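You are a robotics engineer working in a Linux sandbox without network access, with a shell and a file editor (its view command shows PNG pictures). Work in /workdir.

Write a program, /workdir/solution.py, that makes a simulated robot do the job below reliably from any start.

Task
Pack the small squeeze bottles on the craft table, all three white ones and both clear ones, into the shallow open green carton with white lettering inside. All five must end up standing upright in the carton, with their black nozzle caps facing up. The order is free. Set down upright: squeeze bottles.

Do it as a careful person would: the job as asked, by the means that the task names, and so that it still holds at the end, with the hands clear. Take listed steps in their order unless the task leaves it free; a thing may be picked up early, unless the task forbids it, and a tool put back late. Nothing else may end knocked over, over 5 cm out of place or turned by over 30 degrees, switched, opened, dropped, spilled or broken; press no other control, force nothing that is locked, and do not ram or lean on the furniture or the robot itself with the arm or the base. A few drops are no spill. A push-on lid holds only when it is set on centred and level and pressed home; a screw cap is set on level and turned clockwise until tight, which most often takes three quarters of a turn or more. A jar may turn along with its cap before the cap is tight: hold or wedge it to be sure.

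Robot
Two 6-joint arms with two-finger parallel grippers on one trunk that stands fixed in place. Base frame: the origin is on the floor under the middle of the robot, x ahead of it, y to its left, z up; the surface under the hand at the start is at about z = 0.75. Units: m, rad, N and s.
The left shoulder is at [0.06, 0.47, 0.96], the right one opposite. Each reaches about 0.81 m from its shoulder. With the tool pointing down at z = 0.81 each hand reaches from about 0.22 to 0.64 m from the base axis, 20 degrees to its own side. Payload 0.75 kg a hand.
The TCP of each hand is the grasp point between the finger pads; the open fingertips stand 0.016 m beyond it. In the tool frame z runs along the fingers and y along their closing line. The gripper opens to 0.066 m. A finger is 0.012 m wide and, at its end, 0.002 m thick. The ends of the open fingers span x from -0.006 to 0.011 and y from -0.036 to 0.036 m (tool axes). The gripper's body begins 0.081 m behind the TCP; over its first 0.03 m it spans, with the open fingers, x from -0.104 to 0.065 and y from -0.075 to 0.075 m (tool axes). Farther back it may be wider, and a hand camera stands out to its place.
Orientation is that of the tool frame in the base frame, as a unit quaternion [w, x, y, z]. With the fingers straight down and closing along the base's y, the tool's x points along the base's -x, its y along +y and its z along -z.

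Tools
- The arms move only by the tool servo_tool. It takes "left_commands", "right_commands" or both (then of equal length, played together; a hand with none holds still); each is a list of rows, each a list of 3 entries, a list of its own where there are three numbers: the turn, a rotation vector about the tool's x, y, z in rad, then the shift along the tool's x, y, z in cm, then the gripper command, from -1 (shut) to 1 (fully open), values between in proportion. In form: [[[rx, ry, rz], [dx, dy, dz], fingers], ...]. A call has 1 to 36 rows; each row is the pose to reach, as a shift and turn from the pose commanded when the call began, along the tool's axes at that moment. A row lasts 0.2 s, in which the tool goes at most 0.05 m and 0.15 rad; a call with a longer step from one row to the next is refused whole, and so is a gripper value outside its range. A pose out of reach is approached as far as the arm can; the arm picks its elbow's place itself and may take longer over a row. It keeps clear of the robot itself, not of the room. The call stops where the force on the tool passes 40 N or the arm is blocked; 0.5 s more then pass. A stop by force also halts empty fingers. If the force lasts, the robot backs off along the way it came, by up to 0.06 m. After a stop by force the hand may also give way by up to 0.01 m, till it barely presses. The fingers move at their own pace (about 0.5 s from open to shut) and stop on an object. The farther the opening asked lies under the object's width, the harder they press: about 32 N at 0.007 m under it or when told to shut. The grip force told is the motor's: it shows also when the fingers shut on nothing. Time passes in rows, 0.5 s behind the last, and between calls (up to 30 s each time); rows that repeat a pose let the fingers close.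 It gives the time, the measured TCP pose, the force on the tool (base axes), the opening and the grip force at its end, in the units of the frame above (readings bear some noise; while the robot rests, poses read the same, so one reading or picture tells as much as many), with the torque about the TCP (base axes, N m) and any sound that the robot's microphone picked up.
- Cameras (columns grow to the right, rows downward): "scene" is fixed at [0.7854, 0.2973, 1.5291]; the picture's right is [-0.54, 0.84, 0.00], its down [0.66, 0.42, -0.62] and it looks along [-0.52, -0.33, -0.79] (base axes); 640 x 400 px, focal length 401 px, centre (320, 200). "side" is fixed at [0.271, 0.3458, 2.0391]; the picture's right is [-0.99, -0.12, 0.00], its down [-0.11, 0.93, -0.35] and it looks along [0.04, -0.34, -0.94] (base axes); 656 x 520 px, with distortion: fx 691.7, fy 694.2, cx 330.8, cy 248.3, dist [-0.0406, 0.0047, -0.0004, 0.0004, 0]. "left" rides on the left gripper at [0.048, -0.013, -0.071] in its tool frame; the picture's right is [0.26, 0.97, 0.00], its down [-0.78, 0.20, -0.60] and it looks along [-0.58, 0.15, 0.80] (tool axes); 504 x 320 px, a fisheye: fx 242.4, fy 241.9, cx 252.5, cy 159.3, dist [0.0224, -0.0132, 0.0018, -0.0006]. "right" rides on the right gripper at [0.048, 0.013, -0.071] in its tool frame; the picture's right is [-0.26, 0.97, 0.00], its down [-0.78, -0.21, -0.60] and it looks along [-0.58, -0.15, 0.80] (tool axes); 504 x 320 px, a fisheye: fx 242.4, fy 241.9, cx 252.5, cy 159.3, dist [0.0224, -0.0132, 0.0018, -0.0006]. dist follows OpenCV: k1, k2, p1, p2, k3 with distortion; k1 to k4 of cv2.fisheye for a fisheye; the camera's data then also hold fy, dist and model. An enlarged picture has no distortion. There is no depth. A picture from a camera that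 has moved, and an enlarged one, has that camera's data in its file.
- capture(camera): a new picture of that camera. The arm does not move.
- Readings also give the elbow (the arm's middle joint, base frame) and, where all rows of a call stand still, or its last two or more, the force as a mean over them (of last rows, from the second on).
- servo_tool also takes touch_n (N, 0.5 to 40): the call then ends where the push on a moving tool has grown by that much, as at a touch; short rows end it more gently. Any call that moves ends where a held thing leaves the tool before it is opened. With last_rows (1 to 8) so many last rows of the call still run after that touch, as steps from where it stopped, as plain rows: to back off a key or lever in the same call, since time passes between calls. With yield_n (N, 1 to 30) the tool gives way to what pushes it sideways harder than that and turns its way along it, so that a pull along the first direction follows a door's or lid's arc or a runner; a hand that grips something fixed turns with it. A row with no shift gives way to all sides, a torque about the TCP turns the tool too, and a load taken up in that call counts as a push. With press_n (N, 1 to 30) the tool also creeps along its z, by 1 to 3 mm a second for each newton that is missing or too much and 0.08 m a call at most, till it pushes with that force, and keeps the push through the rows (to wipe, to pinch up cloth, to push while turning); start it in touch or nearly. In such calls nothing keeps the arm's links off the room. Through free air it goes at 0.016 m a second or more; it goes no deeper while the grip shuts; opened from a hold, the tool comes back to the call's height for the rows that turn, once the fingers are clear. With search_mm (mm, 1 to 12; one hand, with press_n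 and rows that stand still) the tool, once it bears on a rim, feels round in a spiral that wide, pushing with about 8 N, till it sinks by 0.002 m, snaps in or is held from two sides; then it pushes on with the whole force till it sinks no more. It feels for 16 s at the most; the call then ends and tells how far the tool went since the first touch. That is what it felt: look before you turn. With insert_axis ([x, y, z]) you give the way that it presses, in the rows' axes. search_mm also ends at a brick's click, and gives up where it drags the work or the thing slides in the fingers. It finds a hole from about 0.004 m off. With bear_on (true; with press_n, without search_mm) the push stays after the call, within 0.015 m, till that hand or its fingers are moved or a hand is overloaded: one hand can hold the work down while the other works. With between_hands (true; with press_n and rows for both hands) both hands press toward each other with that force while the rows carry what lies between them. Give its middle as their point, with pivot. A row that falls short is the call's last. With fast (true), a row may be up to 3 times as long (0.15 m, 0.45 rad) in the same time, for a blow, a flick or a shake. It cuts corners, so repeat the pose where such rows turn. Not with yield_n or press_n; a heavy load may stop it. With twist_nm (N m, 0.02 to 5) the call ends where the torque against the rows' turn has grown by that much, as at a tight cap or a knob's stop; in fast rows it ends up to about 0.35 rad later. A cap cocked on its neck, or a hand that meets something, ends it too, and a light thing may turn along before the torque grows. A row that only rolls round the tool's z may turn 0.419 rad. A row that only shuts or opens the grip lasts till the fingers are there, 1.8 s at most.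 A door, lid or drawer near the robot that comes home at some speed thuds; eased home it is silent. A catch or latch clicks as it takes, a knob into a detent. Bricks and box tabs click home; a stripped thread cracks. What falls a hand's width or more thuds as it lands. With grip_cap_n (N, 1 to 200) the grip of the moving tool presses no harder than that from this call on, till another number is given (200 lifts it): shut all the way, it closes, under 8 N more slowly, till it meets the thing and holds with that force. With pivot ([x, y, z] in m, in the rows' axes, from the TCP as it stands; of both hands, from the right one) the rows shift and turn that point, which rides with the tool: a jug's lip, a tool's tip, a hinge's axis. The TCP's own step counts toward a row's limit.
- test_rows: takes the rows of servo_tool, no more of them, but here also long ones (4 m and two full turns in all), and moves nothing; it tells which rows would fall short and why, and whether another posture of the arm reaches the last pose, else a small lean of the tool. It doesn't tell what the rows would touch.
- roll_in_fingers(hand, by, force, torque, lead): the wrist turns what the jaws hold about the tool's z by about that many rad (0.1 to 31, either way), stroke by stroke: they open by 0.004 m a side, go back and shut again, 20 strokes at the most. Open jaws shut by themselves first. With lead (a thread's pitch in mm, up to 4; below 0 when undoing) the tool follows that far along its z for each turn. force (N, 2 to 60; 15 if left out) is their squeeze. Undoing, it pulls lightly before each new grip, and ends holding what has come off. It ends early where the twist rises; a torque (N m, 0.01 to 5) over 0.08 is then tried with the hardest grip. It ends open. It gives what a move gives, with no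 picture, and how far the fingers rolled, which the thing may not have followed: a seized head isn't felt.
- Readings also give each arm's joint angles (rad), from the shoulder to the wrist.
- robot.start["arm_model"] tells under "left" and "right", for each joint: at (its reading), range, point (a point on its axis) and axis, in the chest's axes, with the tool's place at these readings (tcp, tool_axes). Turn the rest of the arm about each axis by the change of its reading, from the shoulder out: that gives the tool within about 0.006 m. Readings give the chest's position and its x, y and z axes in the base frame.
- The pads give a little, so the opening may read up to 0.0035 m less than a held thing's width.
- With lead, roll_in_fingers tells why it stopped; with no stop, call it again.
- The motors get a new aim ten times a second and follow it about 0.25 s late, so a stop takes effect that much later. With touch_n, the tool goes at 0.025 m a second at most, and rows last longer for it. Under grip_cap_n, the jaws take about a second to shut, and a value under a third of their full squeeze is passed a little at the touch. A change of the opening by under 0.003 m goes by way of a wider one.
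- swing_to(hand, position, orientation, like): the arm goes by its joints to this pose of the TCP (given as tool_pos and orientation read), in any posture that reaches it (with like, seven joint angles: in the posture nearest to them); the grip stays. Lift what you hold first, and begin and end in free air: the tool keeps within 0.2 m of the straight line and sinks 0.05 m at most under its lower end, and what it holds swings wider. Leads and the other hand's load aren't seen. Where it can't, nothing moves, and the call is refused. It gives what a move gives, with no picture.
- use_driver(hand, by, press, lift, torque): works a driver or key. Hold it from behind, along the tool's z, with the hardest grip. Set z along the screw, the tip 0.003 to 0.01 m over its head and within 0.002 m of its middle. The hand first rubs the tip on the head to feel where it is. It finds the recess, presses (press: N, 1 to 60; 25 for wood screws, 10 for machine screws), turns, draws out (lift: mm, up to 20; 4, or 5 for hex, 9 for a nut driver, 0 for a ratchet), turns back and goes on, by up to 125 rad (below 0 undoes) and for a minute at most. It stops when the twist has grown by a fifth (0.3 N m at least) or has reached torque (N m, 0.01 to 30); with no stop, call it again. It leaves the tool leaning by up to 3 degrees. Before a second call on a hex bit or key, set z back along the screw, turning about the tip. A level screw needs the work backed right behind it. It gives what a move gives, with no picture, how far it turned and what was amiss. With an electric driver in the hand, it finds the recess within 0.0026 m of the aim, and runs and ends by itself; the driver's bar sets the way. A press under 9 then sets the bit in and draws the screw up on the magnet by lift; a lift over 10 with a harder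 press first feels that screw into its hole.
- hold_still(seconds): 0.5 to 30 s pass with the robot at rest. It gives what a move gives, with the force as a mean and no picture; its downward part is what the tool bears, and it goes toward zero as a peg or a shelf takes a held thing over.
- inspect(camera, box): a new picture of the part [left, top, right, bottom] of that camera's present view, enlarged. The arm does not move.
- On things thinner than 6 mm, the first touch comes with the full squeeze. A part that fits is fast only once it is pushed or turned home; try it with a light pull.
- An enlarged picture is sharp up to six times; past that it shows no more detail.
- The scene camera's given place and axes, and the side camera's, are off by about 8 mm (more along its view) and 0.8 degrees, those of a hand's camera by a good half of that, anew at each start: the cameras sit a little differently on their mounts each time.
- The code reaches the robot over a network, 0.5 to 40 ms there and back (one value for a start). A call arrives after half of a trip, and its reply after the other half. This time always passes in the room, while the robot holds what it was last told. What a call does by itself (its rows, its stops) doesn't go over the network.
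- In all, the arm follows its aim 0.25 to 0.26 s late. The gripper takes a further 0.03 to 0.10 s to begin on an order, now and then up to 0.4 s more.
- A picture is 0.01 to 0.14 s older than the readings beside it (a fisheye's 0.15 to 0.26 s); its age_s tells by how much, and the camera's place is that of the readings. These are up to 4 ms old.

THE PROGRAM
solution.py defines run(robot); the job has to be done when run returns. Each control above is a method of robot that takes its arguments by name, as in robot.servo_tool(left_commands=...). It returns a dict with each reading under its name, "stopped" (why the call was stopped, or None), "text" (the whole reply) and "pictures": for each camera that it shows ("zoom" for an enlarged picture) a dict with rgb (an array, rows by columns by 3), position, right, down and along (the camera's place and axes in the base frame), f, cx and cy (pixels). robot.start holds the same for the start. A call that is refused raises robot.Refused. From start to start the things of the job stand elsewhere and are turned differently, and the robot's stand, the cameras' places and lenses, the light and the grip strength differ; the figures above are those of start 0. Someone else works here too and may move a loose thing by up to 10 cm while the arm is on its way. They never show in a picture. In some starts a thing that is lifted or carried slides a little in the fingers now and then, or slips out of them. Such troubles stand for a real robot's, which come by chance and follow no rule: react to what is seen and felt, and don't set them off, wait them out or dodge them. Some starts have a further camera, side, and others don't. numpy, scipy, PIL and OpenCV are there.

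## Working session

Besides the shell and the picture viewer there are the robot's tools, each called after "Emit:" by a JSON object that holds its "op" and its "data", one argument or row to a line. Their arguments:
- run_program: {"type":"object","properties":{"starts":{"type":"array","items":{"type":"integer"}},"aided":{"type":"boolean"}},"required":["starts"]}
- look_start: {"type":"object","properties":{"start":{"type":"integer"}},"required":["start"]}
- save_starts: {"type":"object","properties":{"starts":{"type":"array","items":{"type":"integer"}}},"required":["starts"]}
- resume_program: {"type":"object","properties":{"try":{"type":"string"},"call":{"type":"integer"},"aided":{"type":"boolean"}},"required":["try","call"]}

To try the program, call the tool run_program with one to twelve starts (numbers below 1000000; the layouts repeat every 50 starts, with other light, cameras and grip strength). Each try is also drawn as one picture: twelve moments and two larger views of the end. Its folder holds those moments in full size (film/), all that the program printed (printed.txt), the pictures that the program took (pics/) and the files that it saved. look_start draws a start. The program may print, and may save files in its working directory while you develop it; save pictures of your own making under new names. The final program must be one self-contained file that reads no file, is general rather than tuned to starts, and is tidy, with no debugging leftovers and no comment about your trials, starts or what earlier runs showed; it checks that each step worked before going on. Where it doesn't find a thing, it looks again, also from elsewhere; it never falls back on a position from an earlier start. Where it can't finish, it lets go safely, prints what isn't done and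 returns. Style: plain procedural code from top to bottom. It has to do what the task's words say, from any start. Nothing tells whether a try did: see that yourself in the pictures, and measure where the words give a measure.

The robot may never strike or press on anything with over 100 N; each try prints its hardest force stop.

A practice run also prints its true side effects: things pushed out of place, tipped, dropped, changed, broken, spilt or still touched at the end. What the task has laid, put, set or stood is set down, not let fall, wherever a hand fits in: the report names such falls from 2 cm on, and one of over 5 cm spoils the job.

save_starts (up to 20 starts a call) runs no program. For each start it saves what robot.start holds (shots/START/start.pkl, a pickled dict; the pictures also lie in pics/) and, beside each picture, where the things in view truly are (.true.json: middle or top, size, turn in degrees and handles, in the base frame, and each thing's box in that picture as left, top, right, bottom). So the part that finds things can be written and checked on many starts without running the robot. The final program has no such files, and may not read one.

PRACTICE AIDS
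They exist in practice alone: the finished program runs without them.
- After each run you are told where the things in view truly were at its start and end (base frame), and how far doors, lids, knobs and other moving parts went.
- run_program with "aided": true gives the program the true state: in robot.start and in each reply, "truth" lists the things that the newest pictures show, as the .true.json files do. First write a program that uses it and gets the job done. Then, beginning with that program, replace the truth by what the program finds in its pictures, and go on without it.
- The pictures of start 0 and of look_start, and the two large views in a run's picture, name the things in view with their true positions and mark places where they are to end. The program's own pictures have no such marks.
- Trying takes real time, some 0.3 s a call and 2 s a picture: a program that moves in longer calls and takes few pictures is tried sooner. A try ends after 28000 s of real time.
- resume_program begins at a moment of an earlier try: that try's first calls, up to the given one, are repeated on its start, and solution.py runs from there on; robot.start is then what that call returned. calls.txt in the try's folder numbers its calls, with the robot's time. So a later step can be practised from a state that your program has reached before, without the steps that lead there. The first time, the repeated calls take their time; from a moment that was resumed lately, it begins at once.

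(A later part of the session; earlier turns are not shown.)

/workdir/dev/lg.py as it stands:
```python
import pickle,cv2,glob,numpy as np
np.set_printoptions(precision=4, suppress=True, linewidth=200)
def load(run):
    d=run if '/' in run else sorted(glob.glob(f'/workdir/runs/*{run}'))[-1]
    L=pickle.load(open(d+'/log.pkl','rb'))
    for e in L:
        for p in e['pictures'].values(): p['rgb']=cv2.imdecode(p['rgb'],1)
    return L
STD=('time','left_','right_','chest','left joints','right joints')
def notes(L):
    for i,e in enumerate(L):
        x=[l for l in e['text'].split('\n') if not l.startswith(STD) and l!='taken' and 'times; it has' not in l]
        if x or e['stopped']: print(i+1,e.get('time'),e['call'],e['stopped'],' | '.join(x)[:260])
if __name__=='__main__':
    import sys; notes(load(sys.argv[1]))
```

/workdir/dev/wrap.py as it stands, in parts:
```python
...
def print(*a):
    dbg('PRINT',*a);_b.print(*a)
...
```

Emit:
{"op": "run_program", "data": {
  "starts": [4,5,7,8,9,10,11,12,13,14,15,16],
  "aided": true
}}

```text
start 4: the program ran to its end; ended at 255 s after 237 calls; force stops 1, the hardest at 50 N; side effects: medium tipped; dropper tipped; dropper was dropped, not set down; clear squeeze bottle was let fall 10 cm into its place; picture: runs/007_start4/film.png
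truly, at the start (base frame, m): white squeeze bottle middle [0.587, -0.235, 0.794], turned 142.0 degrees; green paint carton middle [0.57, -0.007, 0.768], turned 113.0 degrees; clear squeeze bottle middle [0.424, 0.196, 0.794], turned 100.0 degrees; white squeeze bottle middle [0.386, -0.214, 0.794], turned -94.0 degrees; white squeeze bottle middle [0.384, 0.135, 0.794], turned -137.0 degrees; clear squeeze bottle middle [0.271, -0.245, 0.794], turned -25.0 degrees; nozzle cap middle [0.384, 0.135, 0.85], turned -137.0 degrees; nozzle cap middle [0.424, 0.196, 0.85], turned 100.0 degrees; nozzle cap middle [0.386, -0.214, 0.85], turned -94.0 degrees; nozzle cap middle [0.271, -0.245, 0.85], turned -25.0 degrees; nozzle cap middle [0.587, -0.235, 0.85], turned 142.0 degrees; work card middle [0.58, 0.22, 0.75], turned -90.0 degrees; spare palette middle [0.605, -0.365, 0.756], turned 180.0 degrees; dial middle [0.55, -0.52, 0.798], turned to 0.0 degrees (shut 0.0, open 355.0); rubber stamp middle [0.69, 0.2, 0.786], turned -90.0 degrees; kitchen timer middle [0.55, -0.52, 0.767], turned -90.0 degrees
truly, at the end (base frame, m): white squeeze bottle middle [0.531, -0.052, 0.818], turned 114.0 degrees; green paint carton middle [0.557, -0.031, 0.768], turned 114.0 degrees; clear squeeze bottle middle [0.572, 0.027, 0.818], turned 137.0 degrees; white squeeze bottle middle [0.447, -0.115, 0.767], turned -108.0 degrees; white squeeze bottle middle [0.504, 0.018, 0.818], turned -77.0 degrees; clear squeeze bottle middle [0.552, -0.112, 0.795], turned -11.0 degrees; dial middle [0.55, -0.52, 0.798], turned to 0.0 degrees (shut 0.0, open 355.0); hair dryer plug middle [0.575, 0.45, 0.802], turned 0.0 degrees; kitchen timer middle [0.55, -0.52, 0.767], turned -90.0 degrees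; stoneware jar middle [0.555, -0.67, 0.802], turned 180.0 degrees
truly, parts that move: dial turns from 0 (shut) to 355 (open) degrees: 0 at the start, 0 to 0 on the way, 0 at the end; dryer switch slides from 0 (shut) to 12 (open) mm: -0 at the start, -0 to -0 on the way, -0 at the end; dryer fan turns from 0 (shut) to 360 (open) degrees: -0.1 at the start, -0.1 to -0.1 on the way, -0.1 at the end

start 5: the program ran to its end; ended at 274 s after 256 calls; force stops 0; side effects: none; picture: runs/007_start5/film.png
truly, at the start (base frame, m): white squeeze bottle middle [0.352, -0.152, 0.794], turned 127.0 degrees; green paint carton middle [0.521, 0.03, 0.768], turned 166.0 degrees; clear squeeze bottle middle [0.357, 0.232, 0.794], turned -145.0 degrees; white squeeze bottle middle [0.397, -0.212, 0.794], turned -17.0 degrees; white squeeze bottle middle [0.325, 0.339, 0.794], turned 58.0 degrees; clear squeeze bottle middle [0.318, 0.105, 0.794], turned 100.0 degrees; nozzle cap middle [0.357, 0.232, 0.85], turned -145.0 degrees; nozzle cap middle [0.325, 0.339, 0.85], turned 58.0 degrees; nozzle cap middle [0.352, -0.152, 0.85], turned 127.0 degrees; nozzle cap middle [0.318, 0.105, 0.85], turned 100.0 degrees; nozzle cap middle [0.397, -0.212, 0.85], turned -17.0 degrees; work card middle [0.53, 0.37, 0.75], turned -90.0 degrees; rubber stamp middle [0.64, 0.35, 0.786], turned -90.0 degrees; hair dryer cord middle [0.604, 0.49, 0.769]; spare palette middle [0.555, -0.215, 0.756], turned 180.0 degrees; hair dryer plug middle [0.525, 0.6, 0.802], turned 0.0 degrees
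truly, at the end (base frame, m): white squeeze bottle middle [0.586, 0.05, 0.818], turned 153.0 degrees; green paint carton middle [0.522, 0.029, 0.768], turned 166.0 degrees; clear squeeze bottle middle [0.465, 0.08, 0.818], turned -136.0 degrees; white squeeze bottle middle [0.443, 0.026, 0.818], turned -62.0 degrees; white squeeze bottle middle [0.526, 0.062, 0.818], turned 119.0 degrees; clear squeeze bottle middle [0.525, -0.007, 0.818], turned 120.0 degrees; stoneware jar middle [0.505, -0.52, 0.802], turned 180.0 degrees; dial middle [0.5, -0.37, 0.798], turned to 0.0 degrees (shut 0.0, open 355.0); hair dryer plug middle [0.525, 0.6, 0.802], turned 0.0 degrees; kitchen timer middle [0.5, -0.37, 0.767], turned -90.0 degrees; mug lid middle [0.633, -0.526, 0.88], turned 180.0 degrees; work card middle [0.53, 0.37, 0.75], turned -90.0 degrees; bottle cap middle [0.673, -0.364, 0.945], turned 170.0 degrees; white travel mug middle [0.633, -0.526, 0.813], turned 180.0 degrees; hair dryer cord middle [0.604, 0.49, 0.769]
truly, parts that move: dial turns from 0 (shut) to 355 (open) degrees: 0 at the start, 0 to 0 on the way, 0 at the end

start 7: the program ran to its end; ended at 222 s after 217 calls; force stops 0; side effects: none; picture: runs/007_start7/film.png
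truly, at the start (base frame, m): white squeeze bottle middle [0.529, -0.119, 0.794], turned -46.0 degrees; green paint carton middle [0.434, 0.075, 0.768], turned -11.0 degrees; clear squeeze bottle middle [0.307, 0.212, 0.794], turned 10.0 degrees; white squeeze bottle middle [0.314, -0.219, 0.794], turned -164.0 degrees; white squeeze bottle middle [0.277, 0.321, 0.794], turned 159.0 degrees; clear squeeze bottle middle [0.29, -0.111, 0.794], turned -168.0 degrees; nozzle cap middle [0.29, -0.111, 0.85], turned -168.0 degrees; nozzle cap middle [0.307, 0.212, 0.85], turned 10.0 degrees; nozzle cap middle [0.314, -0.219, 0.85], turned -164.0 degrees; nozzle cap middle [0.277, 0.321, 0.85], turned 159.0 degrees; nozzle cap middle [0.529, -0.119, 0.85], turned -46.0 degrees; spare palette middle [0.505, -0.265, 0.756], turned 180.0 degrees; work card middle [0.48, 0.32, 0.75], turned -90.0 degrees; dial middle [0.45, -0.42, 0.798], turned to 0.0 degrees (shut 0.0, open 355.0); rubber stamp middle [0.59, 0.3, 0.786], turned -90.0 degrees; kitchen timer middle [0.45, -0.42, 0.767], turned -90.0 degrees
truly, at the end (base frame, m): white squeeze bottle middle [0.452, 0.038, 0.818], turned -1.0 degrees; green paint carton middle [0.435, 0.075, 0.768], turned -11.0 degrees; clear squeeze bottle middle [0.449, 0.103, 0.818], turned 43.0 degrees; white squeeze bottle middle [0.36, 0.056, 0.818], turned -104.0 degrees; white squeeze bottle middle [0.376, 0.12, 0.818], turned 142.0 degrees; clear squeeze bottle middle [0.501, 0.091, 0.818], turned -143.0 degrees; dial middle [0.45, -0.42, 0.798], turned to 0.0 degrees (shut 0.0, open 355.0); hair dryer plug middle [0.475, 0.55, 0.802], turned 0.0 degrees; stoneware jar middle [0.455, -0.57, 0.802], turned 180.0 degrees;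 kitchen timer middle [0.45, -0.42, 0.767], turned -90.0 degrees; bottle cap middle [0.623, -0.414, 0.945], turned 170.0 degrees; mug lid middle [0.583, -0.576, 0.88], turned 180.0 degrees; work card middle [0.48, 0.32, 0.75], turned -90.0 degrees; hair dryer cord middle [0.554, 0.44, 0.769]; white travel mug middle [0.583, -0.576, 0.813], turned 180.0 degrees; green soda bottle middle [0.623, -0.414, 0.849], turned 170.0 degrees
truly, parts that move: dial turns from 0 (shut) to 355 (open) degrees: 0 at the start, 0 to 0 on the way, 0 at the end

start 8: the program ran to its end; ended at 222 s after 215 calls; force stops 0; side effects: none; picture: runs/007_start8/film.png
truly, at the start (base frame, m): white squeeze bottle middle [0.42, -0.077, 0.794], turned 178.0 degrees; green paint carton middle [0.575, 0.064, 0.768], turned 99.0 degrees; clear squeeze bottle middle [0.415, 0.22, 0.794], turned -32.0 degrees; white squeeze bottle middle [0.279, -0.089, 0.794], turned 90.0 degrees; white squeeze bottle middle [0.313, 0.176, 0.794], turned 17.0 degrees; clear squeeze bottle middle [0.337, -0.159, 0.794], turned 3.0 degrees; nozzle cap middle [0.415, 0.22, 0.85], turned -32.0 degrees; nozzle cap middle [0.313, 0.176, 0.85], turned 17.0 degrees; nozzle cap middle [0.337, -0.159, 0.85], turned 3.0 degrees; nozzle cap middle [0.279, -0.089, 0.85], turned 90.0 degrees; nozzle cap middle [0.42, -0.077, 0.85], turned 178.0 degrees; work card middle [0.58, 0.32, 0.75], turned -90.0 degrees; rubber stamp middle [0.69, 0.3, 0.786], turned -90.0 degrees; hair dryer cord middle [0.654, 0.44, 0.769]; hair dryer plug middle [0.575, 0.55, 0.802], turned 0.0 degrees; blue ink pad middle [0.732, 0.195, 0.756], turned -90.0 degrees
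truly, at the end (base frame, m): white squeeze bottle middle [0.608, 0.066, 0.818], turned -145.0 degrees; green paint carton middle [0.575, 0.064, 0.768], turned 99.0 degrees; clear squeeze bottle middle [0.545, 0.059, 0.818], turned 19.0 degrees; white squeeze bottle middle [0.595, 0.137, 0.818], turned 108.0 degrees; white squeeze bottle middle [0.534, 0.127, 0.818], turned 76.0 degrees; clear squeeze bottle middle [0.547, -0.001, 0.818], turned -32.0 degrees; dial middle [0.55, -0.42, 0.798], turned to 0.0 degrees (shut 0.0, open 355.0); stoneware jar middle [0.555, -0.57, 0.802], turned 180.0 degrees; hair dryer plug middle [0.575, 0.55, 0.802], turned 0.0 degrees; kitchen timer middle [0.55, -0.42, 0.767], turned -90.0 degrees
truly, parts that move: dial turns from 0 (shut) to 355 (open) degrees: 0 at the start, 0 to 0 on the way, 0 at the end; dryer switch slides from 0 (shut) to 12 (open) mm: -0 at the start, -0 to -0 on the way, -0 at the end

start 9: the program ran to its end; ended at 212 s after 216 calls; force stops 0; side effects: none; picture: runs/007_start9/film.png
truly, at the start (base frame, m): white squeeze bottle middle [0.524, -0.017, 0.794], turned 45.0 degrees; green paint carton middle [0.332, 0.056, 0.768], turned -90.0 degrees; clear squeeze bottle middle [0.504, 0.18, 0.794], turned -100.0 degrees; white squeeze bottle middle [0.506, -0.142, 0.794], turned 144.0 degrees; white squeeze bottle middle [0.376, 0.244, 0.794], turned -167.0 degrees; clear squeeze bottle middle [0.251, -0.143, 0.794], turned -63.0 degrees; nozzle cap middle [0.376, 0.244, 0.85], turned -167.0 degrees; nozzle cap middle [0.251, -0.143, 0.85], turned -63.0 degrees; nozzle cap middle [0.504, 0.18, 0.85], turned -100.0 degrees; nozzle cap middle [0.506, -0.142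, 0.85], turned 144.0 degrees; nozzle cap middle [0.524, -0.017, 0.85], turned 45.0 degrees; work card middle [0.53, 0.32, 0.75], turned -90.0 degrees; spare palette middle [0.555, -0.265, 0.756], turned 180.0 degrees; rubber stamp middle [0.64, 0.3, 0.786], turned -90.0 degrees; dial middle [0.5, -0.42, 0.798], turned to 0.0 degrees (shut 0.0, open 355.0); hair dryer cord middle [0.604, 0.44, 0.769]
truly, at the end (base frame, m): white squeeze bottle middle [0.302, 0.129, 0.818], turned 25.0 degrees; green paint carton middle [0.332, 0.056, 0.768], turned -90.0 degrees; clear squeeze bottle middle [0.367, 0.127, 0.818], turned -130.0 degrees; white squeeze bottle middle [0.366, -0.014, 0.818], turned 178.0 degrees; white squeeze bottle middle [0.368, 0.057, 0.818], turned 171.0 degrees; clear squeeze bottle middle [0.3, -0.012, 0.818], turned -71.0 degrees; dial middle [0.5, -0.42, 0.798], turned to 0.0 degrees (shut 0.0, open 355.0); stoneware jar middle [0.505, -0.57, 0.802], turned 180.0 degrees; hair dryer plug middle [0.525, 0.55, 0.802], turned 0.0 degrees; kitchen timer middle [0.5, -0.42, 0.767], turned -90.0 degrees; nozzle cap middle [0.302, 0.129, 0.874], turned 25.0 degrees; nozzle cap middle [0.367, 0.127, 0.874], turned -130.0 degrees; mug lid middle [0.633, -0.576, 0.88], turned 180.0 degrees; bottle cap middle [0.673, -0.414, 0.945], turned 170.0 degrees; work card middle [0.53, 0.32, 0.75], turned -90.0 degrees; hair dryer cord middle [0.604, 0.44, 0.769]
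truly, parts that move: dial turns from 0 (shut) to 355 (open) degrees: 0 at the start, 0 to 0 on the way, 0 at the end; dryer switch slides from 0 (shut) to 12 (open) mm: -0 at the start, -0 to -0 on the way, -0 at the end

start 10: the program ran to its end; ended at 252 s after 254 calls; force stops 0; side effects: none; picture: runs/007_start10/film.png
truly, at the start (base frame, m): white squeeze bottle middle [0.373, -0.053, 0.794], turned -111.0 degrees; green paint carton middle [0.421, 0.165, 0.768], turned 19.0 degrees; clear squeeze bottle middle [0.413, 0.41, 0.794], turned 83.0 degrees; white squeeze bottle middle [0.319, -0.171, 0.794], turned -16.0 degrees; white squeeze bottle middle [0.312, 0.397, 0.794], turned 43.0 degrees; clear squeeze bottle middle [0.223, 0.061, 0.794], turned 147.0 degrees; nozzle cap middle [0.413, 0.41, 0.85], turned 83.0 degrees; nozzle cap middle [0.312, 0.397, 0.85], turned 43.0 degrees; nozzle cap middle [0.373, -0.053, 0.85], turned -111.0 degrees; nozzle cap middle [0.223, 0.061, 0.85], turned 147.0 degrees; nozzle cap middle [0.319, -0.171, 0.85], turned -16.0 degrees; work card middle [0.48, 0.37, 0.75], turned -90.0 degrees; hair dryer plug middle [0.475, 0.6, 0.802], turned 0.0 degrees; hair dryer cord middle [0.554, 0.49, 0.769]; rubber stamp middle [0.59, 0.35, 0.786], turned -90.0 degrees; dryer switch middle [0.683, 0.486, 0.804], slid to -0.0 (shut 0.0, open 0.012)
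truly, at the end (base frame, m): white squeeze bottle middle [0.413, 0.189, 0.818], turned -57.0 degrees; green paint carton middle [0.422, 0.164, 0.768], turned 19.0 degrees; clear squeeze bottle middle [0.346, 0.166, 0.818], turned 56.0 degrees; white squeeze bottle middle [0.319, -0.171, 0.794], turned -16.0 degrees; white squeeze bottle middle [0.48, 0.218, 0.818], turned 42.0 degrees; clear squeeze bottle middle [0.459, 0.138, 0.818], turned 70.0 degrees; stoneware jar middle [0.455, -0.52, 0.802], turned 180.0 degrees; dial middle [0.45, -0.37, 0.798], turned to 0.0 degrees (shut 0.0, open 355.0); hair dryer plug middle [0.475, 0.6, 0.802], turned 0.0 degrees; kitchen timer middle [0.45, -0.37, 0.767], turned -90.0 degrees; mug lid middle [0.583, -0.526, 0.88], turned 180.0 degrees; nozzle cap middle [0.413, 0.189, 0.874], turned -57.0 degrees; nozzle cap middle [0.346, 0.166, 0.874], turned 56.0 degrees; nozzle cap middle [0.319, -0.171, 0.85], turned -16.0 degrees; nozzle cap middle [0.48, 0.218, 0.874], turned 42.0 degrees; bottle cap middle [0.623, -0.364, 0.945], turned 170.0 degrees
truly, parts that move: dryer switch slides from 0 (shut) to 12 (open) mm: -0 at the start, -0 to -0 on the way, -0 at the end; dial turns from 0 (shut) to 355 (open) degrees: 0 at the start, 0 to 0 on the way, 0 at the end

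start 11: the program ran to its end; ended at 218 s after 216 calls; force stops 0; side effects: none; picture: runs/007_start11/film.png
truly, at the start (base frame, m): white squeeze bottle middle [0.443, -0.202, 0.794], turned 133.0 degrees; green paint carton middle [0.509, 0.059, 0.768], turned 64.0 degrees; clear squeeze bottle middle [0.434, 0.309, 0.794], turned 20.0 degrees; white squeeze bottle middle [0.326, -0.128, 0.794], turned -106.0 degrees; white squeeze bottle middle [0.324, 0.166, 0.794], turned -161.0 degrees; clear squeeze bottle middle [0.419, -0.12, 0.794], turned 39.0 degrees; nozzle cap middle [0.326, -0.128, 0.85], turned -106.0 degrees; nozzle cap middle [0.419, -0.12, 0.85], turned 39.0 degrees; nozzle cap middle [0.324, 0.166, 0.85], turned -161.0 degrees; nozzle cap middle [0.443, -0.202, 0.85], turned 133.0 degrees; nozzle cap middle [0.434, 0.309, 0.85], turned 20.0 degrees; spare palette middle [0.605, -0.265, 0.756], turned 180.0 degrees; dial middle [0.55, -0.42, 0.798], turned to 0.0 degrees (shut 0.0, open 355.0)
truly, at the end (base frame, m): white squeeze bottle middle [0.507, -0.028, 0.818], turned 103.0 degrees; green paint carton middle [0.51, 0.059, 0.768], turned 64.0 degrees; clear squeeze bottle middle [0.482, 0.076, 0.818], turned -1.0 degrees; white squeeze bottle middle [0.538, 0.042, 0.818], turned -112.0 degrees; white squeeze bottle middle [0.508, 0.14, 0.818], turned 153.0 degrees; clear squeeze bottle middle [0.444, 0.004, 0.818], turned 61.0 degrees; dial middle [0.55, -0.42, 0.798], turned to 0.0 degrees (shut 0.0, open 355.0); hair dryer plug middle [0.575, 0.55, 0.802], turned 0.0 degrees; stoneware jar middle [0.555, -0.57, 0.802], turned 180.0 degrees; kitchen timer middle [0.55, -0.42, 0.767], turned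 -90.0 degrees; nozzle cap middle [0.508, 0.14, 0.874], turned 153.0 degrees
truly, parts that move: dial turns from 0 (shut) to 355 (open) degrees: 0 at the start, 0 to 0 on the way, 0 at the end; dryer switch slides from 0 (shut) to 12 (open) mm: -0 at the start, -0 to -0 on the way, -0 at the end

start 12: the program ran to its end; ended at 266 s after 260 calls; force stops 1, the hardest at 40 N; side effects: none; picture: runs/007_start12/film.png
truly, at the start (base frame, m): white squeeze bottle middle [0.412, -0.259, 0.794], turned -143.0 degrees; green paint carton middle [0.496, -0.069, 0.768], turned -33.0 degrees; clear squeeze bottle middle [0.544, 0.175, 0.794], turned -27.0 degrees; white squeeze bottle middle [0.385, -0.334, 0.794], turned -121.0 degrees; white squeeze bottle middle [0.242, 0.142, 0.794], turned -8.0 degrees; clear squeeze bottle middle [0.282, -0.169, 0.794], turned -145.0 degrees; nozzle cap middle [0.412, -0.259, 0.85], turned -143.0 degrees; nozzle cap middle [0.242, 0.142, 0.85], turned -8.0 degrees; nozzle cap middle [0.385, -0.334, 0.85], turned -121.0 degrees; nozzle cap middle [0.282, -0.169, 0.85], turned -145.0 degrees; nozzle cap middle [0.544, 0.175, 0.85], turned -27.0 degrees; dial middle [0.5, -0.47, 0.798], turned to 0.0 degrees (shut 0.0, open 355.0); spare palette middle [0.555, -0.315, 0.756], turned 180.0 degrees; kitchen timer middle [0.5, -0.47, 0.767], turned -90.0 degrees; bottle cap middle [0.673, -0.464, 0.945], turned 170.0 degrees
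truly, at the end (base frame, m): white squeeze bottle middle [0.412, -0.259, 0.794], turned -143.0 degrees; green paint carton middle [0.496, -0.069, 0.768], turned -33.0 degrees; clear squeeze bottle middle [0.453, -0.008, 0.818], turned -47.0 degrees; white squeeze bottle middle [0.421, -0.062, 0.818], turned -142.0 degrees; white squeeze bottle middle [0.574, -0.075, 0.818], turned -86.0 degrees; clear squeeze bottle middle [0.496, -0.069, 0.818], turned -125.0 degrees; nozzle cap middle [0.412, -0.259, 0.85], turned -143.0 degrees; dial middle [0.5, -0.47, 0.798], turned to 0.0 degrees (shut 0.0, open 355.0); hair dryer plug middle [0.525, 0.5, 0.802], turned 0.0 degrees; kitchen timer middle [0.5, -0.47, 0.767], turned -90.0 degrees; stoneware jar middle [0.505, -0.62, 0.802], turned 180.0 degrees; bottle cap middle [0.673, -0.464, 0.945], turned 170.0 degrees; mug lid middle [0.633, -0.626, 0.88], turned 180.0 degrees; spare palette middle [0.555, -0.315, 0.756], turned 180.0 degrees; hair dryer cord middle [0.604, 0.39, 0.769]; work card middle [0.53, 0.27, 0.75], turned -90.0 degrees
truly, parts that move: dial turns from 0 (shut) to 355 (open) degrees: 0 at the start, 0 to 0 on the way, 0 at the end; dryer switch slides from 0 (shut) to 12 (open) mm: -0 at the start, -0 to -0 on the way, -0 at the end

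start 13: the program ran to its end; ended at 221 s after 214 calls; force stops 0; side effects: none; picture: runs/007_start13/film.png
truly, at the start (base frame, m): white squeeze bottle middle [0.386, -0.183, 0.794], turned -66.0 degrees; green paint carton middle [0.514, 0.01, 0.768], turned 111.0 degrees; clear squeeze bottle middle [0.385, 0.282, 0.794], turned 143.0 degrees; white squeeze bottle middle [0.361, -0.112, 0.794], turned -141.0 degrees; white squeeze bottle middle [0.318, 0.36, 0.794], turned -78.0 degrees; clear squeeze bottle middle [0.251, 0.054, 0.794], turned 131.0 degrees; nozzle cap middle [0.361, -0.112, 0.85], turned -141.0 degrees; nozzle cap middle [0.385, 0.282, 0.85], turned 143.0 degrees; nozzle cap middle [0.386, -0.183, 0.85], turned -66.0 degrees; nozzle cap middle [0.251, 0.054, 0.85], turned 131.0 degrees; nozzle cap middle [0.318, 0.36, 0.85], turned -78.0 degrees; work card middle [0.53, 0.32, 0.75], turned -90.0 degrees; rubber stamp middle [0.64, 0.3, 0.786], turned -90.0 degrees; hair dryer cord middle [0.604, 0.44, 0.769]; spare palette middle [0.555, -0.265, 0.756], turned 180.0 degrees; hair dryer plug middle [0.525, 0.55, 0.802], turned 0.0 degrees
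truly, at the end (base frame, m): white squeeze bottle middle [0.5, -0.026, 0.818], turned -47.0 degrees; green paint carton middle [0.514, 0.01, 0.768], turned 111.0 degrees; clear squeeze bottle middle [0.457, 0.071, 0.818], turned 172.0 degrees; white squeeze bottle middle [0.551, 0.028, 0.818], turned -106.0 degrees; white squeeze bottle middle [0.524, 0.093, 0.818], turned -35.0 degrees; clear squeeze bottle middle [0.552, -0.054, 0.818], turned 54.0 degrees; dial middle [0.5, -0.42, 0.798], turned to 0.0 degrees (shut 0.0, open 355.0); hair dryer plug middle [0.525, 0.55, 0.802], turned 0.0 degrees; stoneware jar middle [0.505, -0.57, 0.802], turned 180.0 degrees; kitchen timer middle [0.5, -0.42, 0.767], turned -90.0 degrees; mug lid middle [0.633, -0.576, 0.88], turned 180.0 degrees; bottle cap middle [0.673, -0.414, 0.945], turned 170.0 degrees; work card middle [0.53, 0.32, 0.75], turned -90.0 degrees; hair dryer cord middle [0.604, 0.44, 0.769]; white travel mug middle [0.633, -0.576, 0.813], turned 180.0 degrees
truly, parts that move: dial turns from 0 (shut) to 355 (open) degrees: 0 at the start, 0 to 0 on the way, 0 at the end

start 14: the program ran to its end; ended at 219 s after 220 calls; force stops 0; side effects: none; picture: runs/007_start14/film.png
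truly, at the start (base frame, m): white squeeze bottle middle [0.333, -0.173, 0.794], turned 15.0 degrees; green paint carton middle [0.436, 0.086, 0.768], turned -108.0 degrees; clear squeeze bottle middle [0.291, 0.332, 0.794], turned -157.0 degrees; white squeeze bottle middle [0.317, -0.083, 0.794], turned 14.0 degrees; white squeeze bottle middle [0.234, 0.393, 0.794], turned 141.0 degrees; clear squeeze bottle middle [0.278, 0.064, 0.794], turned 49.0 degrees; nozzle cap middle [0.317, -0.083, 0.85], turned 14.0 degrees; nozzle cap middle [0.278, 0.064, 0.85], turned 49.0 degrees; nozzle cap middle [0.333, -0.173, 0.85], turned 15.0 degrees; nozzle cap middle [0.291, 0.332, 0.85], turned -157.0 degrees; work card middle [0.48, 0.37, 0.75], turned -90.0 degrees; rubber stamp middle [0.59, 0.35, 0.786], turned -90.0 degrees; hair dryer cord middle [0.554, 0.49, 0.769]; nozzle cap middle [0.234, 0.393, 0.85], turned 141.0 degrees; hair dryer plug middle [0.475, 0.6, 0.802], turned 0.0 degrees; blue ink pad middle [0.632, 0.245, 0.756], turned -90.0 degrees
truly, at the end (base frame, m): white squeeze bottle middle [0.451, 0.003, 0.818], turned -25.0 degrees; green paint carton middle [0.437, 0.085, 0.768], turned -109.0 degrees; clear squeeze bottle middle [0.496, 0.138, 0.818], turned -162.0 degrees; white squeeze bottle middle [0.381, 0.022, 0.818], turned 60.0 degrees; white squeeze bottle middle [0.446, 0.084, 0.818], turned 156.0 degrees; clear squeeze bottle middle [0.429, 0.157, 0.818], turned 69.0 degrees; stoneware jar middle [0.455, -0.52, 0.802], turned -180.0 degrees; dial middle [0.45, -0.37, 0.798], turned to 0.0 degrees (shut 0.0, open 355.0); hair dryer plug middle [0.475, 0.6, 0.802], turned 0.0 degrees; kitchen timer middle [0.45, -0.37, 0.767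], turned -90.0 degrees; mug lid middle [0.583, -0.526, 0.88], turned -180.0 degrees; bottle cap middle [0.623, -0.364, 0.945], turned 170.0 degrees; work card middle [0.48, 0.37, 0.75], turned -90.0 degrees; hair dryer cord middle [0.554, 0.49, 0.769]; nozzle cap middle [0.429, 0.157, 0.874], turned 69.0 degrees; white travel mug middle [0.583, -0.526, 0.813], turned -180.0 degrees
truly, parts that move: dial turns from 0 (shut) to 355 (open) degrees: 0 at the start, 0 to 0 on the way, 0 at the end

start 15: the program ran to its end; ended at 218 s after 214 calls; force stops 0; side effects: none; picture: runs/007_start15/film.png
truly, at the start (base frame, m): white squeeze bottle middle [0.445, -0.087, 0.794], turned 43.0 degrees; green paint carton middle [0.455, 0.086, 0.768], turned 124.0 degrees; clear squeeze bottle middle [0.274, 0.254, 0.794], turned -109.0 degrees; white squeeze bottle middle [0.371, -0.136, 0.794], turned -102.0 degrees; white squeeze bottle middle [0.274, 0.369, 0.794], turned 98.0 degrees; clear squeeze bottle middle [0.234, -0.029, 0.794], turned 31.0 degrees; nozzle cap middle [0.371, -0.136, 0.85], turned -102.0 degrees; nozzle cap middle [0.445, -0.087, 0.85], turned 43.0 degrees; nozzle cap middle [0.234, -0.029, 0.85], turned 31.0 degrees; nozzle cap middle [0.274, 0.254, 0.85], turned -109.0 degrees; nozzle cap middle [0.274, 0.369, 0.85], turned 98.0 degrees; spare palette middle [0.505, -0.215, 0.756], turned 180.0 degrees; work card middle [0.48, 0.37, 0.75], turned -90.0 degrees; rubber stamp middle [0.59, 0.35, 0.786], turned -90.0 degrees; dial middle [0.45, -0.37, 0.798], turned to 0.0 degrees (shut 0.0, open 355.0); blue ink pad middle [0.632, 0.245, 0.756], turned -90.0 degrees
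truly, at the end (base frame, m): white squeeze bottle middle [0.467, -0.002, 0.818], turned 56.0 degrees; green paint carton middle [0.456, 0.085, 0.768], turned 124.0 degrees; clear squeeze bottle middle [0.471, 0.118, 0.818], turned -148.0 degrees; white squeeze bottle middle [0.43, 0.061, 0.818], turned -63.0 degrees; white squeeze bottle middle [0.389, 0.118, 0.818], turned 90.0 degrees; clear squeeze bottle middle [0.507, 0.062, 0.818], turned 136.0 degrees; stoneware jar middle [0.455, -0.52, 0.802], turned 180.0 degrees; dial middle [0.45, -0.37, 0.798], turned to 0.0 degrees (shut 0.0, open 355.0); hair dryer plug middle [0.475, 0.6, 0.802], turned 0.0 degrees; kitchen timer middle [0.45, -0.37, 0.767], turned -90.0 degrees; mug lid middle [0.583, -0.526, 0.88], turned 180.0 degrees; bottle cap middle [0.623, -0.364, 0.945], turned 170.0 degrees; work card middle [0.48, 0.37, 0.75], turned -90.0 degrees; hair dryer cord middle [0.554, 0.49, 0.769]; white travel mug middle [0.583, -0.526, 0.813], turned 180.0 degrees; nozzle cap middle [0.389, 0.118, 0.874], turned 90.0 degrees
truly, parts that move: dial turns from 0 (shut) to 355 (open) degrees: 0 at the start, 0 to 0 on the way, 0 at the end

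start 16: the program ran to its end; ended at 225 s after 225 calls; force stops 0; side effects: none; picture: runs/007_start16/film.png
truly, at the start (base frame, m): white squeeze bottle middle [0.509, -0.105, 0.794], turned -82.0 degrees; green paint carton middle [0.453, 0.056, 0.768], turned 146.0 degrees; clear squeeze bottle middle [0.369, 0.303, 0.794], turned -30.0 degrees; white squeeze bottle middle [0.243, -0.163, 0.794], turned -55.0 degrees; white squeeze bottle middle [0.253, 0.258, 0.794], turned -166.0 degrees; clear squeeze bottle middle [0.388, -0.141, 0.794], turned -75.0 degrees; nozzle cap middle [0.388, -0.141, 0.85], turned -75.0 degrees; nozzle cap middle [0.243, -0.163, 0.85], turned -55.0 degrees; nozzle cap middle [0.369, 0.303, 0.85], turned -30.0 degrees; nozzle cap middle [0.509, -0.105, 0.85], turned -82.0 degrees; nozzle cap middle [0.253, 0.258, 0.85], turned -166.0 degrees; work card middle [0.48, 0.32, 0.75], turned -90.0 degrees; rubber stamp middle [0.59, 0.3, 0.786], turned -90.0 degrees; spare palette middle [0.505, -0.265, 0.756], turned 180.0 degrees; blue ink pad middle [0.632, 0.195, 0.756], turned -90.0 degrees; hair dryer cord middle [0.554, 0.44, 0.769]
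truly, at the end (base frame, m): white squeeze bottle middle [0.373, 0.074, 0.818], turned -104.0 degrees; green paint carton middle [0.454, 0.056, 0.768], turned 146.0 degrees; clear squeeze bottle middle [0.454, 0.054, 0.818], turned -3.0 degrees; white squeeze bottle middle [0.52, 0.053, 0.818], turned 22.0 degrees; white squeeze bottle middle [0.413, 0.123, 0.818], turned -142.0 degrees; clear squeeze bottle middle [0.493, -0.006, 0.818], turned -30.0 degrees; dial middle [0.45, -0.42, 0.798], turned to 0.0 degrees (shut 0.0, open 355.0); stoneware jar middle [0.455, -0.57, 0.802], turned 180.0 degrees; hair dryer plug middle [0.475, 0.55, 0.802], turned 0.0 degrees; kitchen timer middle [0.45, -0.42, 0.767], turned -90.0 degrees; bottle cap middle [0.623, -0.414, 0.945], turned 170.0 degrees; mug lid middle [0.583, -0.576, 0.88], turned 180.0 degrees; work card middle [0.48, 0.32, 0.75], turned -90.0 degrees; hair dryer cord middle [0.554, 0.44, 0.769]; white travel mug middle [0.583, -0.576, 0.813], turned 180.0 degrees; green soda bottle middle [0.623, -0.414, 0.849], turned 170.0 degrees
truly, parts that move: dial turns from 0 (shut) to 355 (open) degrees: 0 at the start, 0 to 0 on the way, 0 at the end
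```

```bash
cd /workdir; for s in 4 5 10 12; do echo == $s; grep -E "LOST|STOPPED|SHORT|UNREACH|plan" runs/007_start$s/dbg.txt | cut -c1-230; done; for s in 7 8 9 11 13 14 15 16; do grep -HE "LOST|STOPPED|SHORT" runs/007_start$s/dbg.txt | cut -c1-200; done
```

```text
== 4
   5.4 #5 plan 11.38 right [ 0.2699 -0.2432  0.8078  2.1265  0.7854] [ 0.63   -0.0565  0.8318  0.8886  0.7854]
  36.1 #26 SHORT ['right hand out of reach, approached as far as the arm can: row 18 (row 18: the arm is stretched; short by 0.005 m and 0.017 rad)']
  36.1 #26 LOST
  41.9 #34 plan 7.292 left [ 0.4243  0.1936  0.8082 -1.431   0.6283] [ 0.585   0.0457  0.8322 -0.68    0.6283]
  62.6 #53 STOPPED stopped in row 1 (left hand): the force on the tool passed its limit at 50 N (the readings are from after the stop); the commanded pose is now the measured one
  62.6 #53 SHORT []
  70.6 #59 plan 7.292 left [ 0.4243  0.1936  0.8082 -1.431   0.6283] [ 0.585   0.0457  0.8322 -0.68    0.6283]
 117.6 #103 plan 5.086 right [ 0.5884 -0.233   0.8082  0.943   0.6283] [ 0.5408 -0.0211  0.8322  0.4902  0.6283]
 163.2 #149 plan 4.263 right [ 0.3863 -0.2116  0.8082  1.4511  0.6283] [ 0.5674 -0.0843  0.8322  1.4326  0.6283]
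 200.9 #186 SHORT ["right hand out of reach, approached as far as the arm can: row 1 (row 1: the arm can't take that pose from this posture; short by 0.0 m and 0.087 rad)"]
 210.9 #194 plan 1.199 left [ 0.384   0.1324  0.8085 -1.5878  0.4887] [ 0.4997  0.0178  0.8325 -0.5389  0.4887]
== 5
   5.4 #5 plan 7.775 left [ 0.3524 -0.1541  0.8078 -1.3936  0.7854] [ 0.5984  0.0444  0.8318 -0.9299  0.7854]
  30.5 #26 plan 7.775 left [ 0.3524 -0.1541  0.8078 -1.3936  0.7854] [ 0.5984  0.0444  0.8318 -0.9299  0.7854]
  56.1 #47 plan 7.775 left [ 0.3524 -0.1541  0.8078 -1.3936  0.7854] [ 0.5984  0.0444  0.8318 -0.9299  0.7854]
 103.4 #88 plan 5.353 left [ 0.3252  0.3364  0.8085 -1.5062  0.4887] [ 0.5316  0.0618  0.8325 -0.4526  0.4887]
 149.0 #130 plan 3.127 right [0.32   0.1064 0.8082 0.6253 0.6283] [ 0.5367 -0.0066  0.8322  1.0321  0.6283]
 191.1 #171 plan 1.561 left [ 0.3593  0.2302  0.8084 -0.6754  0.1745] [ 0.4639  0.0785  0.8324 -0.5093  0.1745]
 230.5 #213 plan 1.244 right [ 0.3973 -0.2094  0.8085  1.4387  0.4887] [0.448  0.0145 0.8325 0.6348 0.4887]
== 10
   5.2 #5 plan 3.876 left [ 0.3146  0.3955  0.808  -0.5429  0.    ] [ 0.4787  0.2184  0.832  -0.5408  0.    ]
  49.7 #47 plan 3.964 left [ 0.226   0.0606  0.808  -0.1445  0.    ] [ 0.4544  0.1375  0.832  -1.4816  0.    ]
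  95.9 #89 plan 3.143 left [ 0.3744 -0.0554  0.8085 -1.0315  0.3491] [ 0.4137  0.1958  0.8325 -0.1388  0.3491]
 138.4 #131 plan 2.389 left [0.4159 0.4103 0.8084 0.0942 0.1745] [ 0.3476  0.1725  0.8324 -0.2821  0.1745]
 178.5 #173 plan 2.857 right [ 0.3214 -0.1715  0.8082 -0.1894  0.6283] [0.3668 0.1115 0.8322 1.6075 0.6283]
 197.7 #195 plan 2.857 right [ 0.3214 -0.1715  0.8082 -0.1894  0.6283] [0.3668 0.1115 0.8322 1.6075 0.6283]
 216.7 #217 plan 2.857 right [ 0.3214 -0.1715  0.8082 -0.1894  0.6283] [0.3668 0.1115 0.8322 1.6075 0.6283]
 236.0 #239 plan 2.857 right [ 0.3214 -0.1715  0.8082 -0.1894  0.6283] [0.3668 0.1115 0.8322 1.6075 0.6283]
== 12
   5.6 #5 plan 5.386 right [0.2408 0.1441 0.8082 2.0672 0.6283] [ 0.5755 -0.0777  0.8322  0.3896  0.6283]
  32.9 #27 STOPPED stopped in row 4 (right hand): the force on the tool passed its limit at 40 N (the readings are from after the stop); the commanded pose is now the measured one
  32.9 #27 SHORT []
  32.9 #27 LOST
  41.0 #36 plan 4.57 right [0.2515 0.1404 0.8082 1.7886 0.6283] [ 0.5755 -0.0777  0.8322  0.3896  0.6283]
  92.0 #82 plan 2.834 right [ 0.2848 -0.1686  0.8085  0.1498  0.3491] [ 0.4985 -0.0677  0.8325  0.4817  0.3491]
 135.3 #126 plan 2.074 left [ 0.5464  0.1735  0.8085 -0.5478  0.3491] [ 0.4576 -0.0045  0.8325 -0.8737  0.3491]
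 175.7 #168 plan 1.659 right [ 0.3868 -0.3317  0.8084  0.9195  0.1745] [ 0.4212 -0.0577  0.8324  0.5908  0.1745]
 215.6 #209 plan 0.8688 right [ 0.4127 -0.2563  0.8085  1.3251  0.3491] [ 0.5367 -0.1329  0.8325  1.3974  0.3491]
 232.6 #227 plan 0.8688 right [ 0.4127 -0.2563  0.8085  1.3251  0.3491] [ 0.5367 -0.1329  0.8325  1.3974  0.3491]
 249.5 #245 plan 0.8688 right [ 0.4127 -0.2563  0.8085  1.3251  0.3491] [ 0.5367 -0.1329  0.8325  1.3974  0.3491]
```

View /workdir/runs/007_start4/film.png

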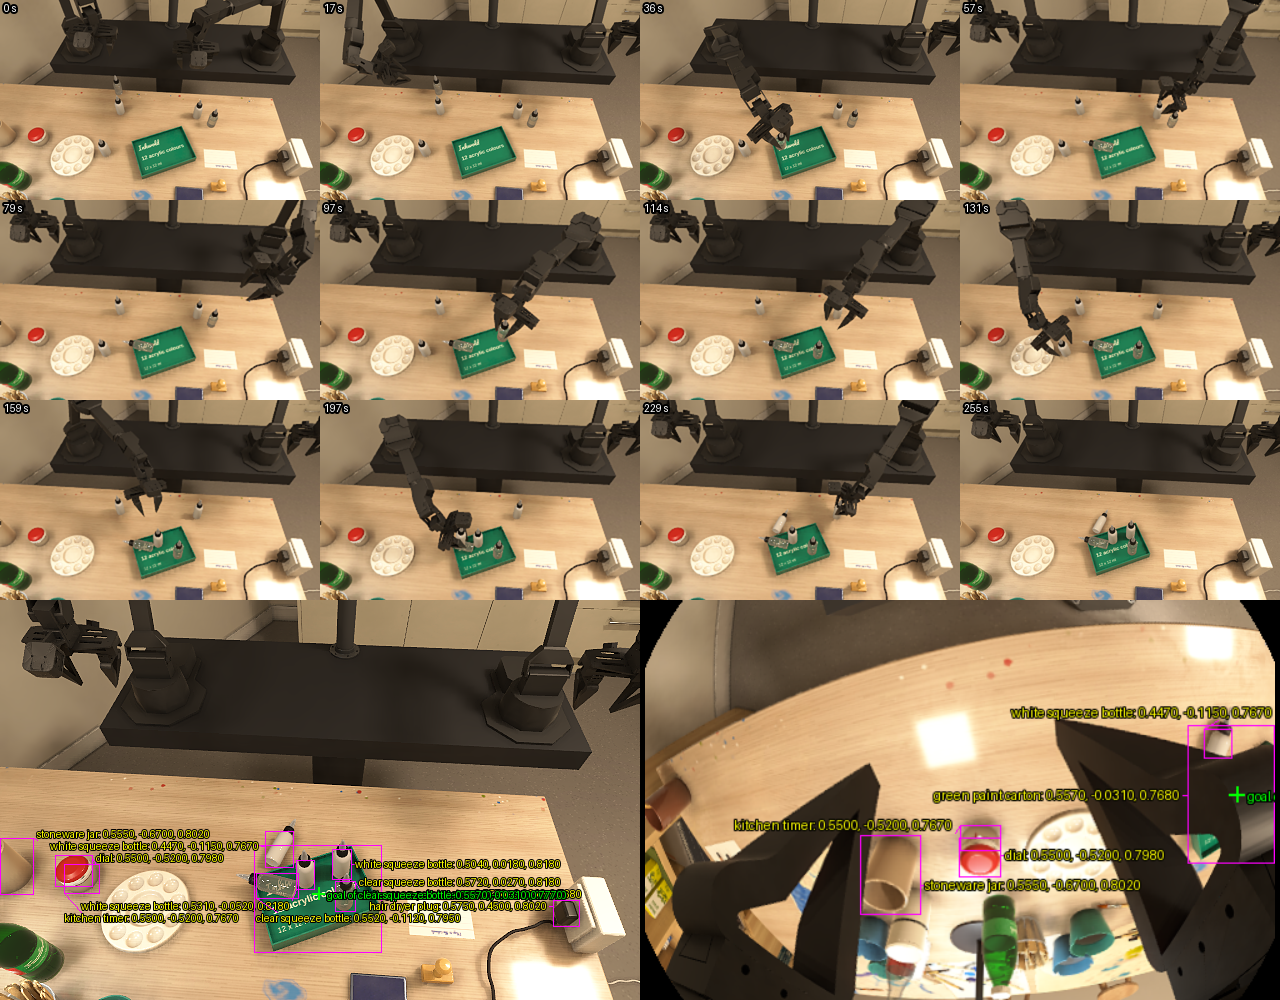

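```bash
cd /workdir && grep -E " #(3[5-9]|4[0-9]|5[0-6]) " runs/007_start4/dbg.txt | cut -c1-210; echo; grep -E " #(2[0-9]|3[0-3]) " runs/007_start12/dbg.txt | cut -c1-210; echo; grep -E "look" runs/007_start5/dbg.txt | head -9| cut -c1-200;  grep -E "look" runs/007_start10/dbg.txt | tail -7| cut -c1-200; grep -E "look" runs/007_start12/dbg.txt | tail -6| cut -c1-200; python3 - <<'E'
import sys;sys.path.insert(0,'dev')
from lg import *
for r,a in(('007_start4',(50,54)),('007_start12',(24,28))):
    L=load(r)
    for e in L[a[0]:a[1]]:
        print(e['call'],e.get('left_joint angles' if r[-1]=='4' else 'right_joint angles'),e.get('left_wrist_force' if r[-1]=='4' else 'right_wrist_force'))
E
```

```text
  49.8 #36 move left [ 0.4125  0.2776  0.975  -1.431   0.6283] err [-2.1  2.3  1.7] F [-15.1   3.8  -3.3] w 0.06 0
  50.8 #37 move left [ 0.4125  0.2776  0.925  -1.431   0.6283] err [0.4 0.3 6.8] F [ 3.1 -0.6  7.3] w 0.06 0
  50.8 #39 truth [ 0.57   -0.009   1.9722] [([0.587, -0.235, 0.794], 0, 0.75), ([0.424, 0.196, 0.794], 0, 0.75), ([0.386, -0.214, 0.794], 0, 0.75), ([0.384, 0.135, 0.794], 0, 0.75), ([0.566, -0.091, 0.795], 85,
  51.9 #41 look 0.07 foot [0.373  0.1371 0.7303] axis [ 0.1947 -8.4998] 0.909 tcp [0.4127 0.2776 0.9307]
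  54.4 #42 move left [ 0.368   0.1574  0.856  -1.431   0.6283] err [-2.6  1.5  4.6] F [-10.6   9.1   3.3] w 0.06 0
  55.4 #44 look 0.03 foot [0.3804 0.1235 0.7472] axis [-0.5211  0.7865] 0.8425 tcp [0.3655 0.1582 0.8607]
  56.7 #45 move left [ 0.3801  0.1388  0.8247 -1.431   0.6283] err [-2.9  1.9  4.3] F [-10.6   9.4   4.8] w 0.06 0
  57.7 #47 look 0 foot [0.3794 0.1257 0.7475] axis [-0.3408  1.1838] 0.8455 tcp [0.3777 0.1398 0.828 ]
  58.8 #48 move left [ 0.3818  0.1232  0.8025 -1.431   0.6283] err [ 3.4 -5.2 19.6] F [-7.4  6.3 14.1] w 0.06 0.2
  59.7 #49 move left [ 0.376   0.1295  0.7861 -1.431   0.6283] err [ 12.5 -14.5  34.3] F [ 6.9 -7.3 22.9] w 0.0602 0.4
  60.6 #50 move left [ 0.3669  0.1387  0.7715 -1.431   0.6283] err [ 19.8 -23.1  46.9] F [ 14.4 -14.9  31.3] w 0.0607 1.5
  61.6 #52 look 0 foot [0.3798 0.1234 0.747 ] axis [-0.7737  2.6354] 0.809 tcp [0.3863 0.1158 0.8183]
  62.6 #53 STOPPED stopped in row 1 (left hand): the force on the tool passed its limit at 50 N (the readings are from after the stop); the commanded pose is now the measured one
  62.6 #53 move left [ 0.3601  0.146   0.7584 -1.431   0.6283] err [ 25.  -29.3  59.9] F [-4.4  2.9  2.1] w 0.0602 0.6
  62.6 #53 SHORT []
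  64.4 #54 move left [ 0.3805  0.2103  0.925  -1.5217  0.7207] err [-1.9 -0.8 -9.9] F [ 5.1 -2.7 -8.2] w 0.0598 0.1
  65.3 #55 move left [ 0.3805  0.2103  0.975  -1.5217  0.7207] err [ -0.    1.7 -11.8] F [-2.8 -0.7 -9.9] w 0.0598 0
  69.8 #56 move left [0.2801 0.4701 1.06   0.     0.    ] err [-2.7 -1.4 -3.8] F [ -6.4  -2.3 -10.3] w 0.066 0.1

  24.5 #20 move right [0.2394 0.1509 0.812  2.0672 0.6283] err [ 1.4 -2.1 -0.3] F [-13.6 -28.1   3.2] w 0.0597 0
  25.5 #22 look 0 foot [0.2417 0.1445 0.7536] axis [ 0.6022 -0.4832] 0.7821 tcp [0.241  0.1492 0.8122]
  28.1 #23 move right [0.2394 0.1509 0.812  2.0672 0.6283] err [ 1.5 -1.2  0.3] F [-12.8 -27.9   3.4] w 0.0333 19.6
  29.2 #25 held [37.8  0.4 44.9] [-10.7  -0.8 -26.1] axis [ 0.9069 -0.7062] 0.7795 w 0.0333 footz 0.7538
  31.8 #26 move right [0.2394 0.1509 0.975  2.0672 0.6283] err [  2.1  -0.3 -11.5] F [-10.8 -24.2  -7.3] w 0.0332 18.4
  32.9 #27 STOPPED stopped in row 4 (right hand): the force on the tool passed its limit at 40 N (the readings are from after the stop); the commanded pose is now the measured one
  32.9 #27 move right [ 0.5755 -0.0777  0.975   0.3896  0.6283] err [-328.1  223.6  -24. ] F [-15.7 -32.7  -6.3] w 0.0332 19.7
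  32.9 #27 SHORT []
  32.9 #27 LOST
  32.9 #29 truth [ 0.496 -0.069 -0.576] [([0.412, -0.259, 0.794], 0, 0.75), ([0.544, 0.175, 0.794], 0, 0.75), ([0.385, -0.334, 0.794], 0, 0.75), ([0.252, 0.139, 0.932], 1, 0.888), ([0.282, -0.169, 0.794], 0, 0.
  34.8 #32 move right [0.2474 0.1459 0.975  2.0352 0.5919] err [ -1.9   0.2 -14.1] F [ -9.7 -20.6  -7.8] w 0.0329 19.3
  40.3 #33 move right [ 0.2801 -0.4698  1.0601  0.      0.    ] err [-4.5  1.2 -9.4] F [-10.4   1.1  -9.2] w 0.0661 0

  16.2 #12 look 0.07 foot [ 0.3586 -0.1568  0.7542] axis [-2.1321  1.4041] 0.9167 tcp [ 0.3351 -0.0409  0.9307]
  19.1 #15 look 0.03 foot [ 0.3557 -0.1527  0.7543] axis [-1.3304  0.5283] 0.8763 tcp [ 0.3457 -0.1032  0.8581]
  21.3 #18 look 0 foot [ 0.3553 -0.1524  0.7538] axis [-0.8257  0.8919] 0.8358 tcp [ 0.3514 -0.1333  0.8327]
  23.4 #21 look 0 foot [ 0.3553 -0.1531  0.7541] axis [-0.587   2.6833] 0.611 tcp [ 0.3572 -0.1545  0.8107]
  41.4 #33 look 0.07 foot [ 0.3543 -0.1537  0.7505] axis [-0.5026 -0.4257] 0.9293 tcp [ 0.3323 -0.0365  0.9292]
  44.3 #36 look 0.03 foot [ 0.3544 -0.153   0.7538] axis [-0.5155  0.829 ] 0.8889 tcp [ 0.3462 -0.1047  0.8572]
  46.5 #39 look 0 foot [ 0.3545 -0.1586  0.7535] axis [0.2562 2.1293] 0.8535 tcp [ 0.3512 -0.1321  0.8337]
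  48.8 #42 look 0 foot [ 0.3589 -0.1523  0.7541] axis [-4.467   1.9507] 0.5814 tcp [ 0.3554 -0.1587  0.8095]
  67.2 #54 look 0.07 foot [ 0.3522 -0.153   0.7498] axis [ 0.1271 -0.577 ] 0.92 tcp [ 0.3318 -0.038   0.9306]
 222.0 #224 look 0.07 foot [ 0.3128 -0.1892  0.736 ] axis [-4.6574  2.1003] 0.7652 tcp [ 0.2368 -0.1536  0.9333]
 225.0 #227 look 0.03 foot [ 0.3044 -0.1859  0.7381] axis [ 5.0762 -2.5159] 0.7188 tcp [ 0.2651 -0.1721  0.8554]
 227.4 #230 look 0 foot [ 0.3256 -0.1786  0.7417] axis [-3.9325 -6.8996] 0.6501 tcp [ 0.297  -0.1828  0.8301]
 230.4 #234 look 0 foot [ 0.3203 -0.1896  0.7452] axis [-2.9291  3.1419] 0.5653 tcp [ 0.3256 -0.1834  0.7999]
 241.2 #246 look 0.07 foot [ 0.3121 -0.1893  0.7367] axis [-4.7453  1.9845] 0.798 tcp [ 0.2368 -0.1542  0.9333]
 244.2 #249 look 0.03 foot [ 0.305  -0.1863  0.7385] axis [ 4.8484 -2.1386] 0.7376 tcp [ 0.2644 -0.1734  0.8565]
 246.5 #252 look 0 foot [ 0.3165 -0.1884  0.7389] axis [ 3.2929 -0.2167] 0.6388 tcp [ 0.298  -0.1826  0.8308]
 238.6 #234 look 0.07 foot [ 0.4181 -0.2555  0.7515] axis [-0.6052 -0.1081] 0.8137 tcp [ 0.4029 -0.2978  0.925 ]
 241.2 #237 look 0.03 foot [ 0.4153 -0.2573  0.7525] axis [-0.2508 -0.6968] 0.7488 tcp [ 0.4122 -0.2784  0.8775]
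 243.4 #240 look 0 foot [ 0.429  -0.2536  0.7515] axis [-9.4509 -2.779 ] 0.639 tcp [ 0.4131 -0.2654  0.8382]
 255.6 #252 look 0.07 foot [ 0.4165 -0.2575  0.7519] axis [-0.0542  0.2008] 0.8152 tcp [ 0.4029 -0.2988  0.9267]
 258.1 #255 look 0.03 foot [ 0.4154 -0.2585  0.7525] axis [-0.274  -0.0935] 0.7402 tcp [ 0.4107 -0.279   0.8777]
 260.4 #258 look 0 foot [ 0.4142 -0.2596  0.7525] axis [0.2694 0.7733] 0.6258 tcp [ 0.4145 -0.265   0.8401]
hold_still [0.674, 0.447, 0.0, 1.988, 1.201, 0.401, -1.941] [13.7, -15.3, 29.8]
capture None None
servo_tool [0.675, 0.443, 0.0, 2.004, 1.25, 0.391, -2.019] [-4.4, 2.9, 2.1]
servo_tool [0.419, 0.138, 0.0, 2.054, 0.834, 0.822, -1.641] [5.1, -2.7, -8.2]
capture None None
servo_tool [1.141, 0.935, 0.0, 0.511, 0.499, 1.346, -0.949] [-10.8, -24.2, -7.3]
servo_tool [1.133, 0.911, 0.0, 0.595, 0.494, 1.299, -0.942] [-15.7, -32.7, -6.3]
capture None None
```

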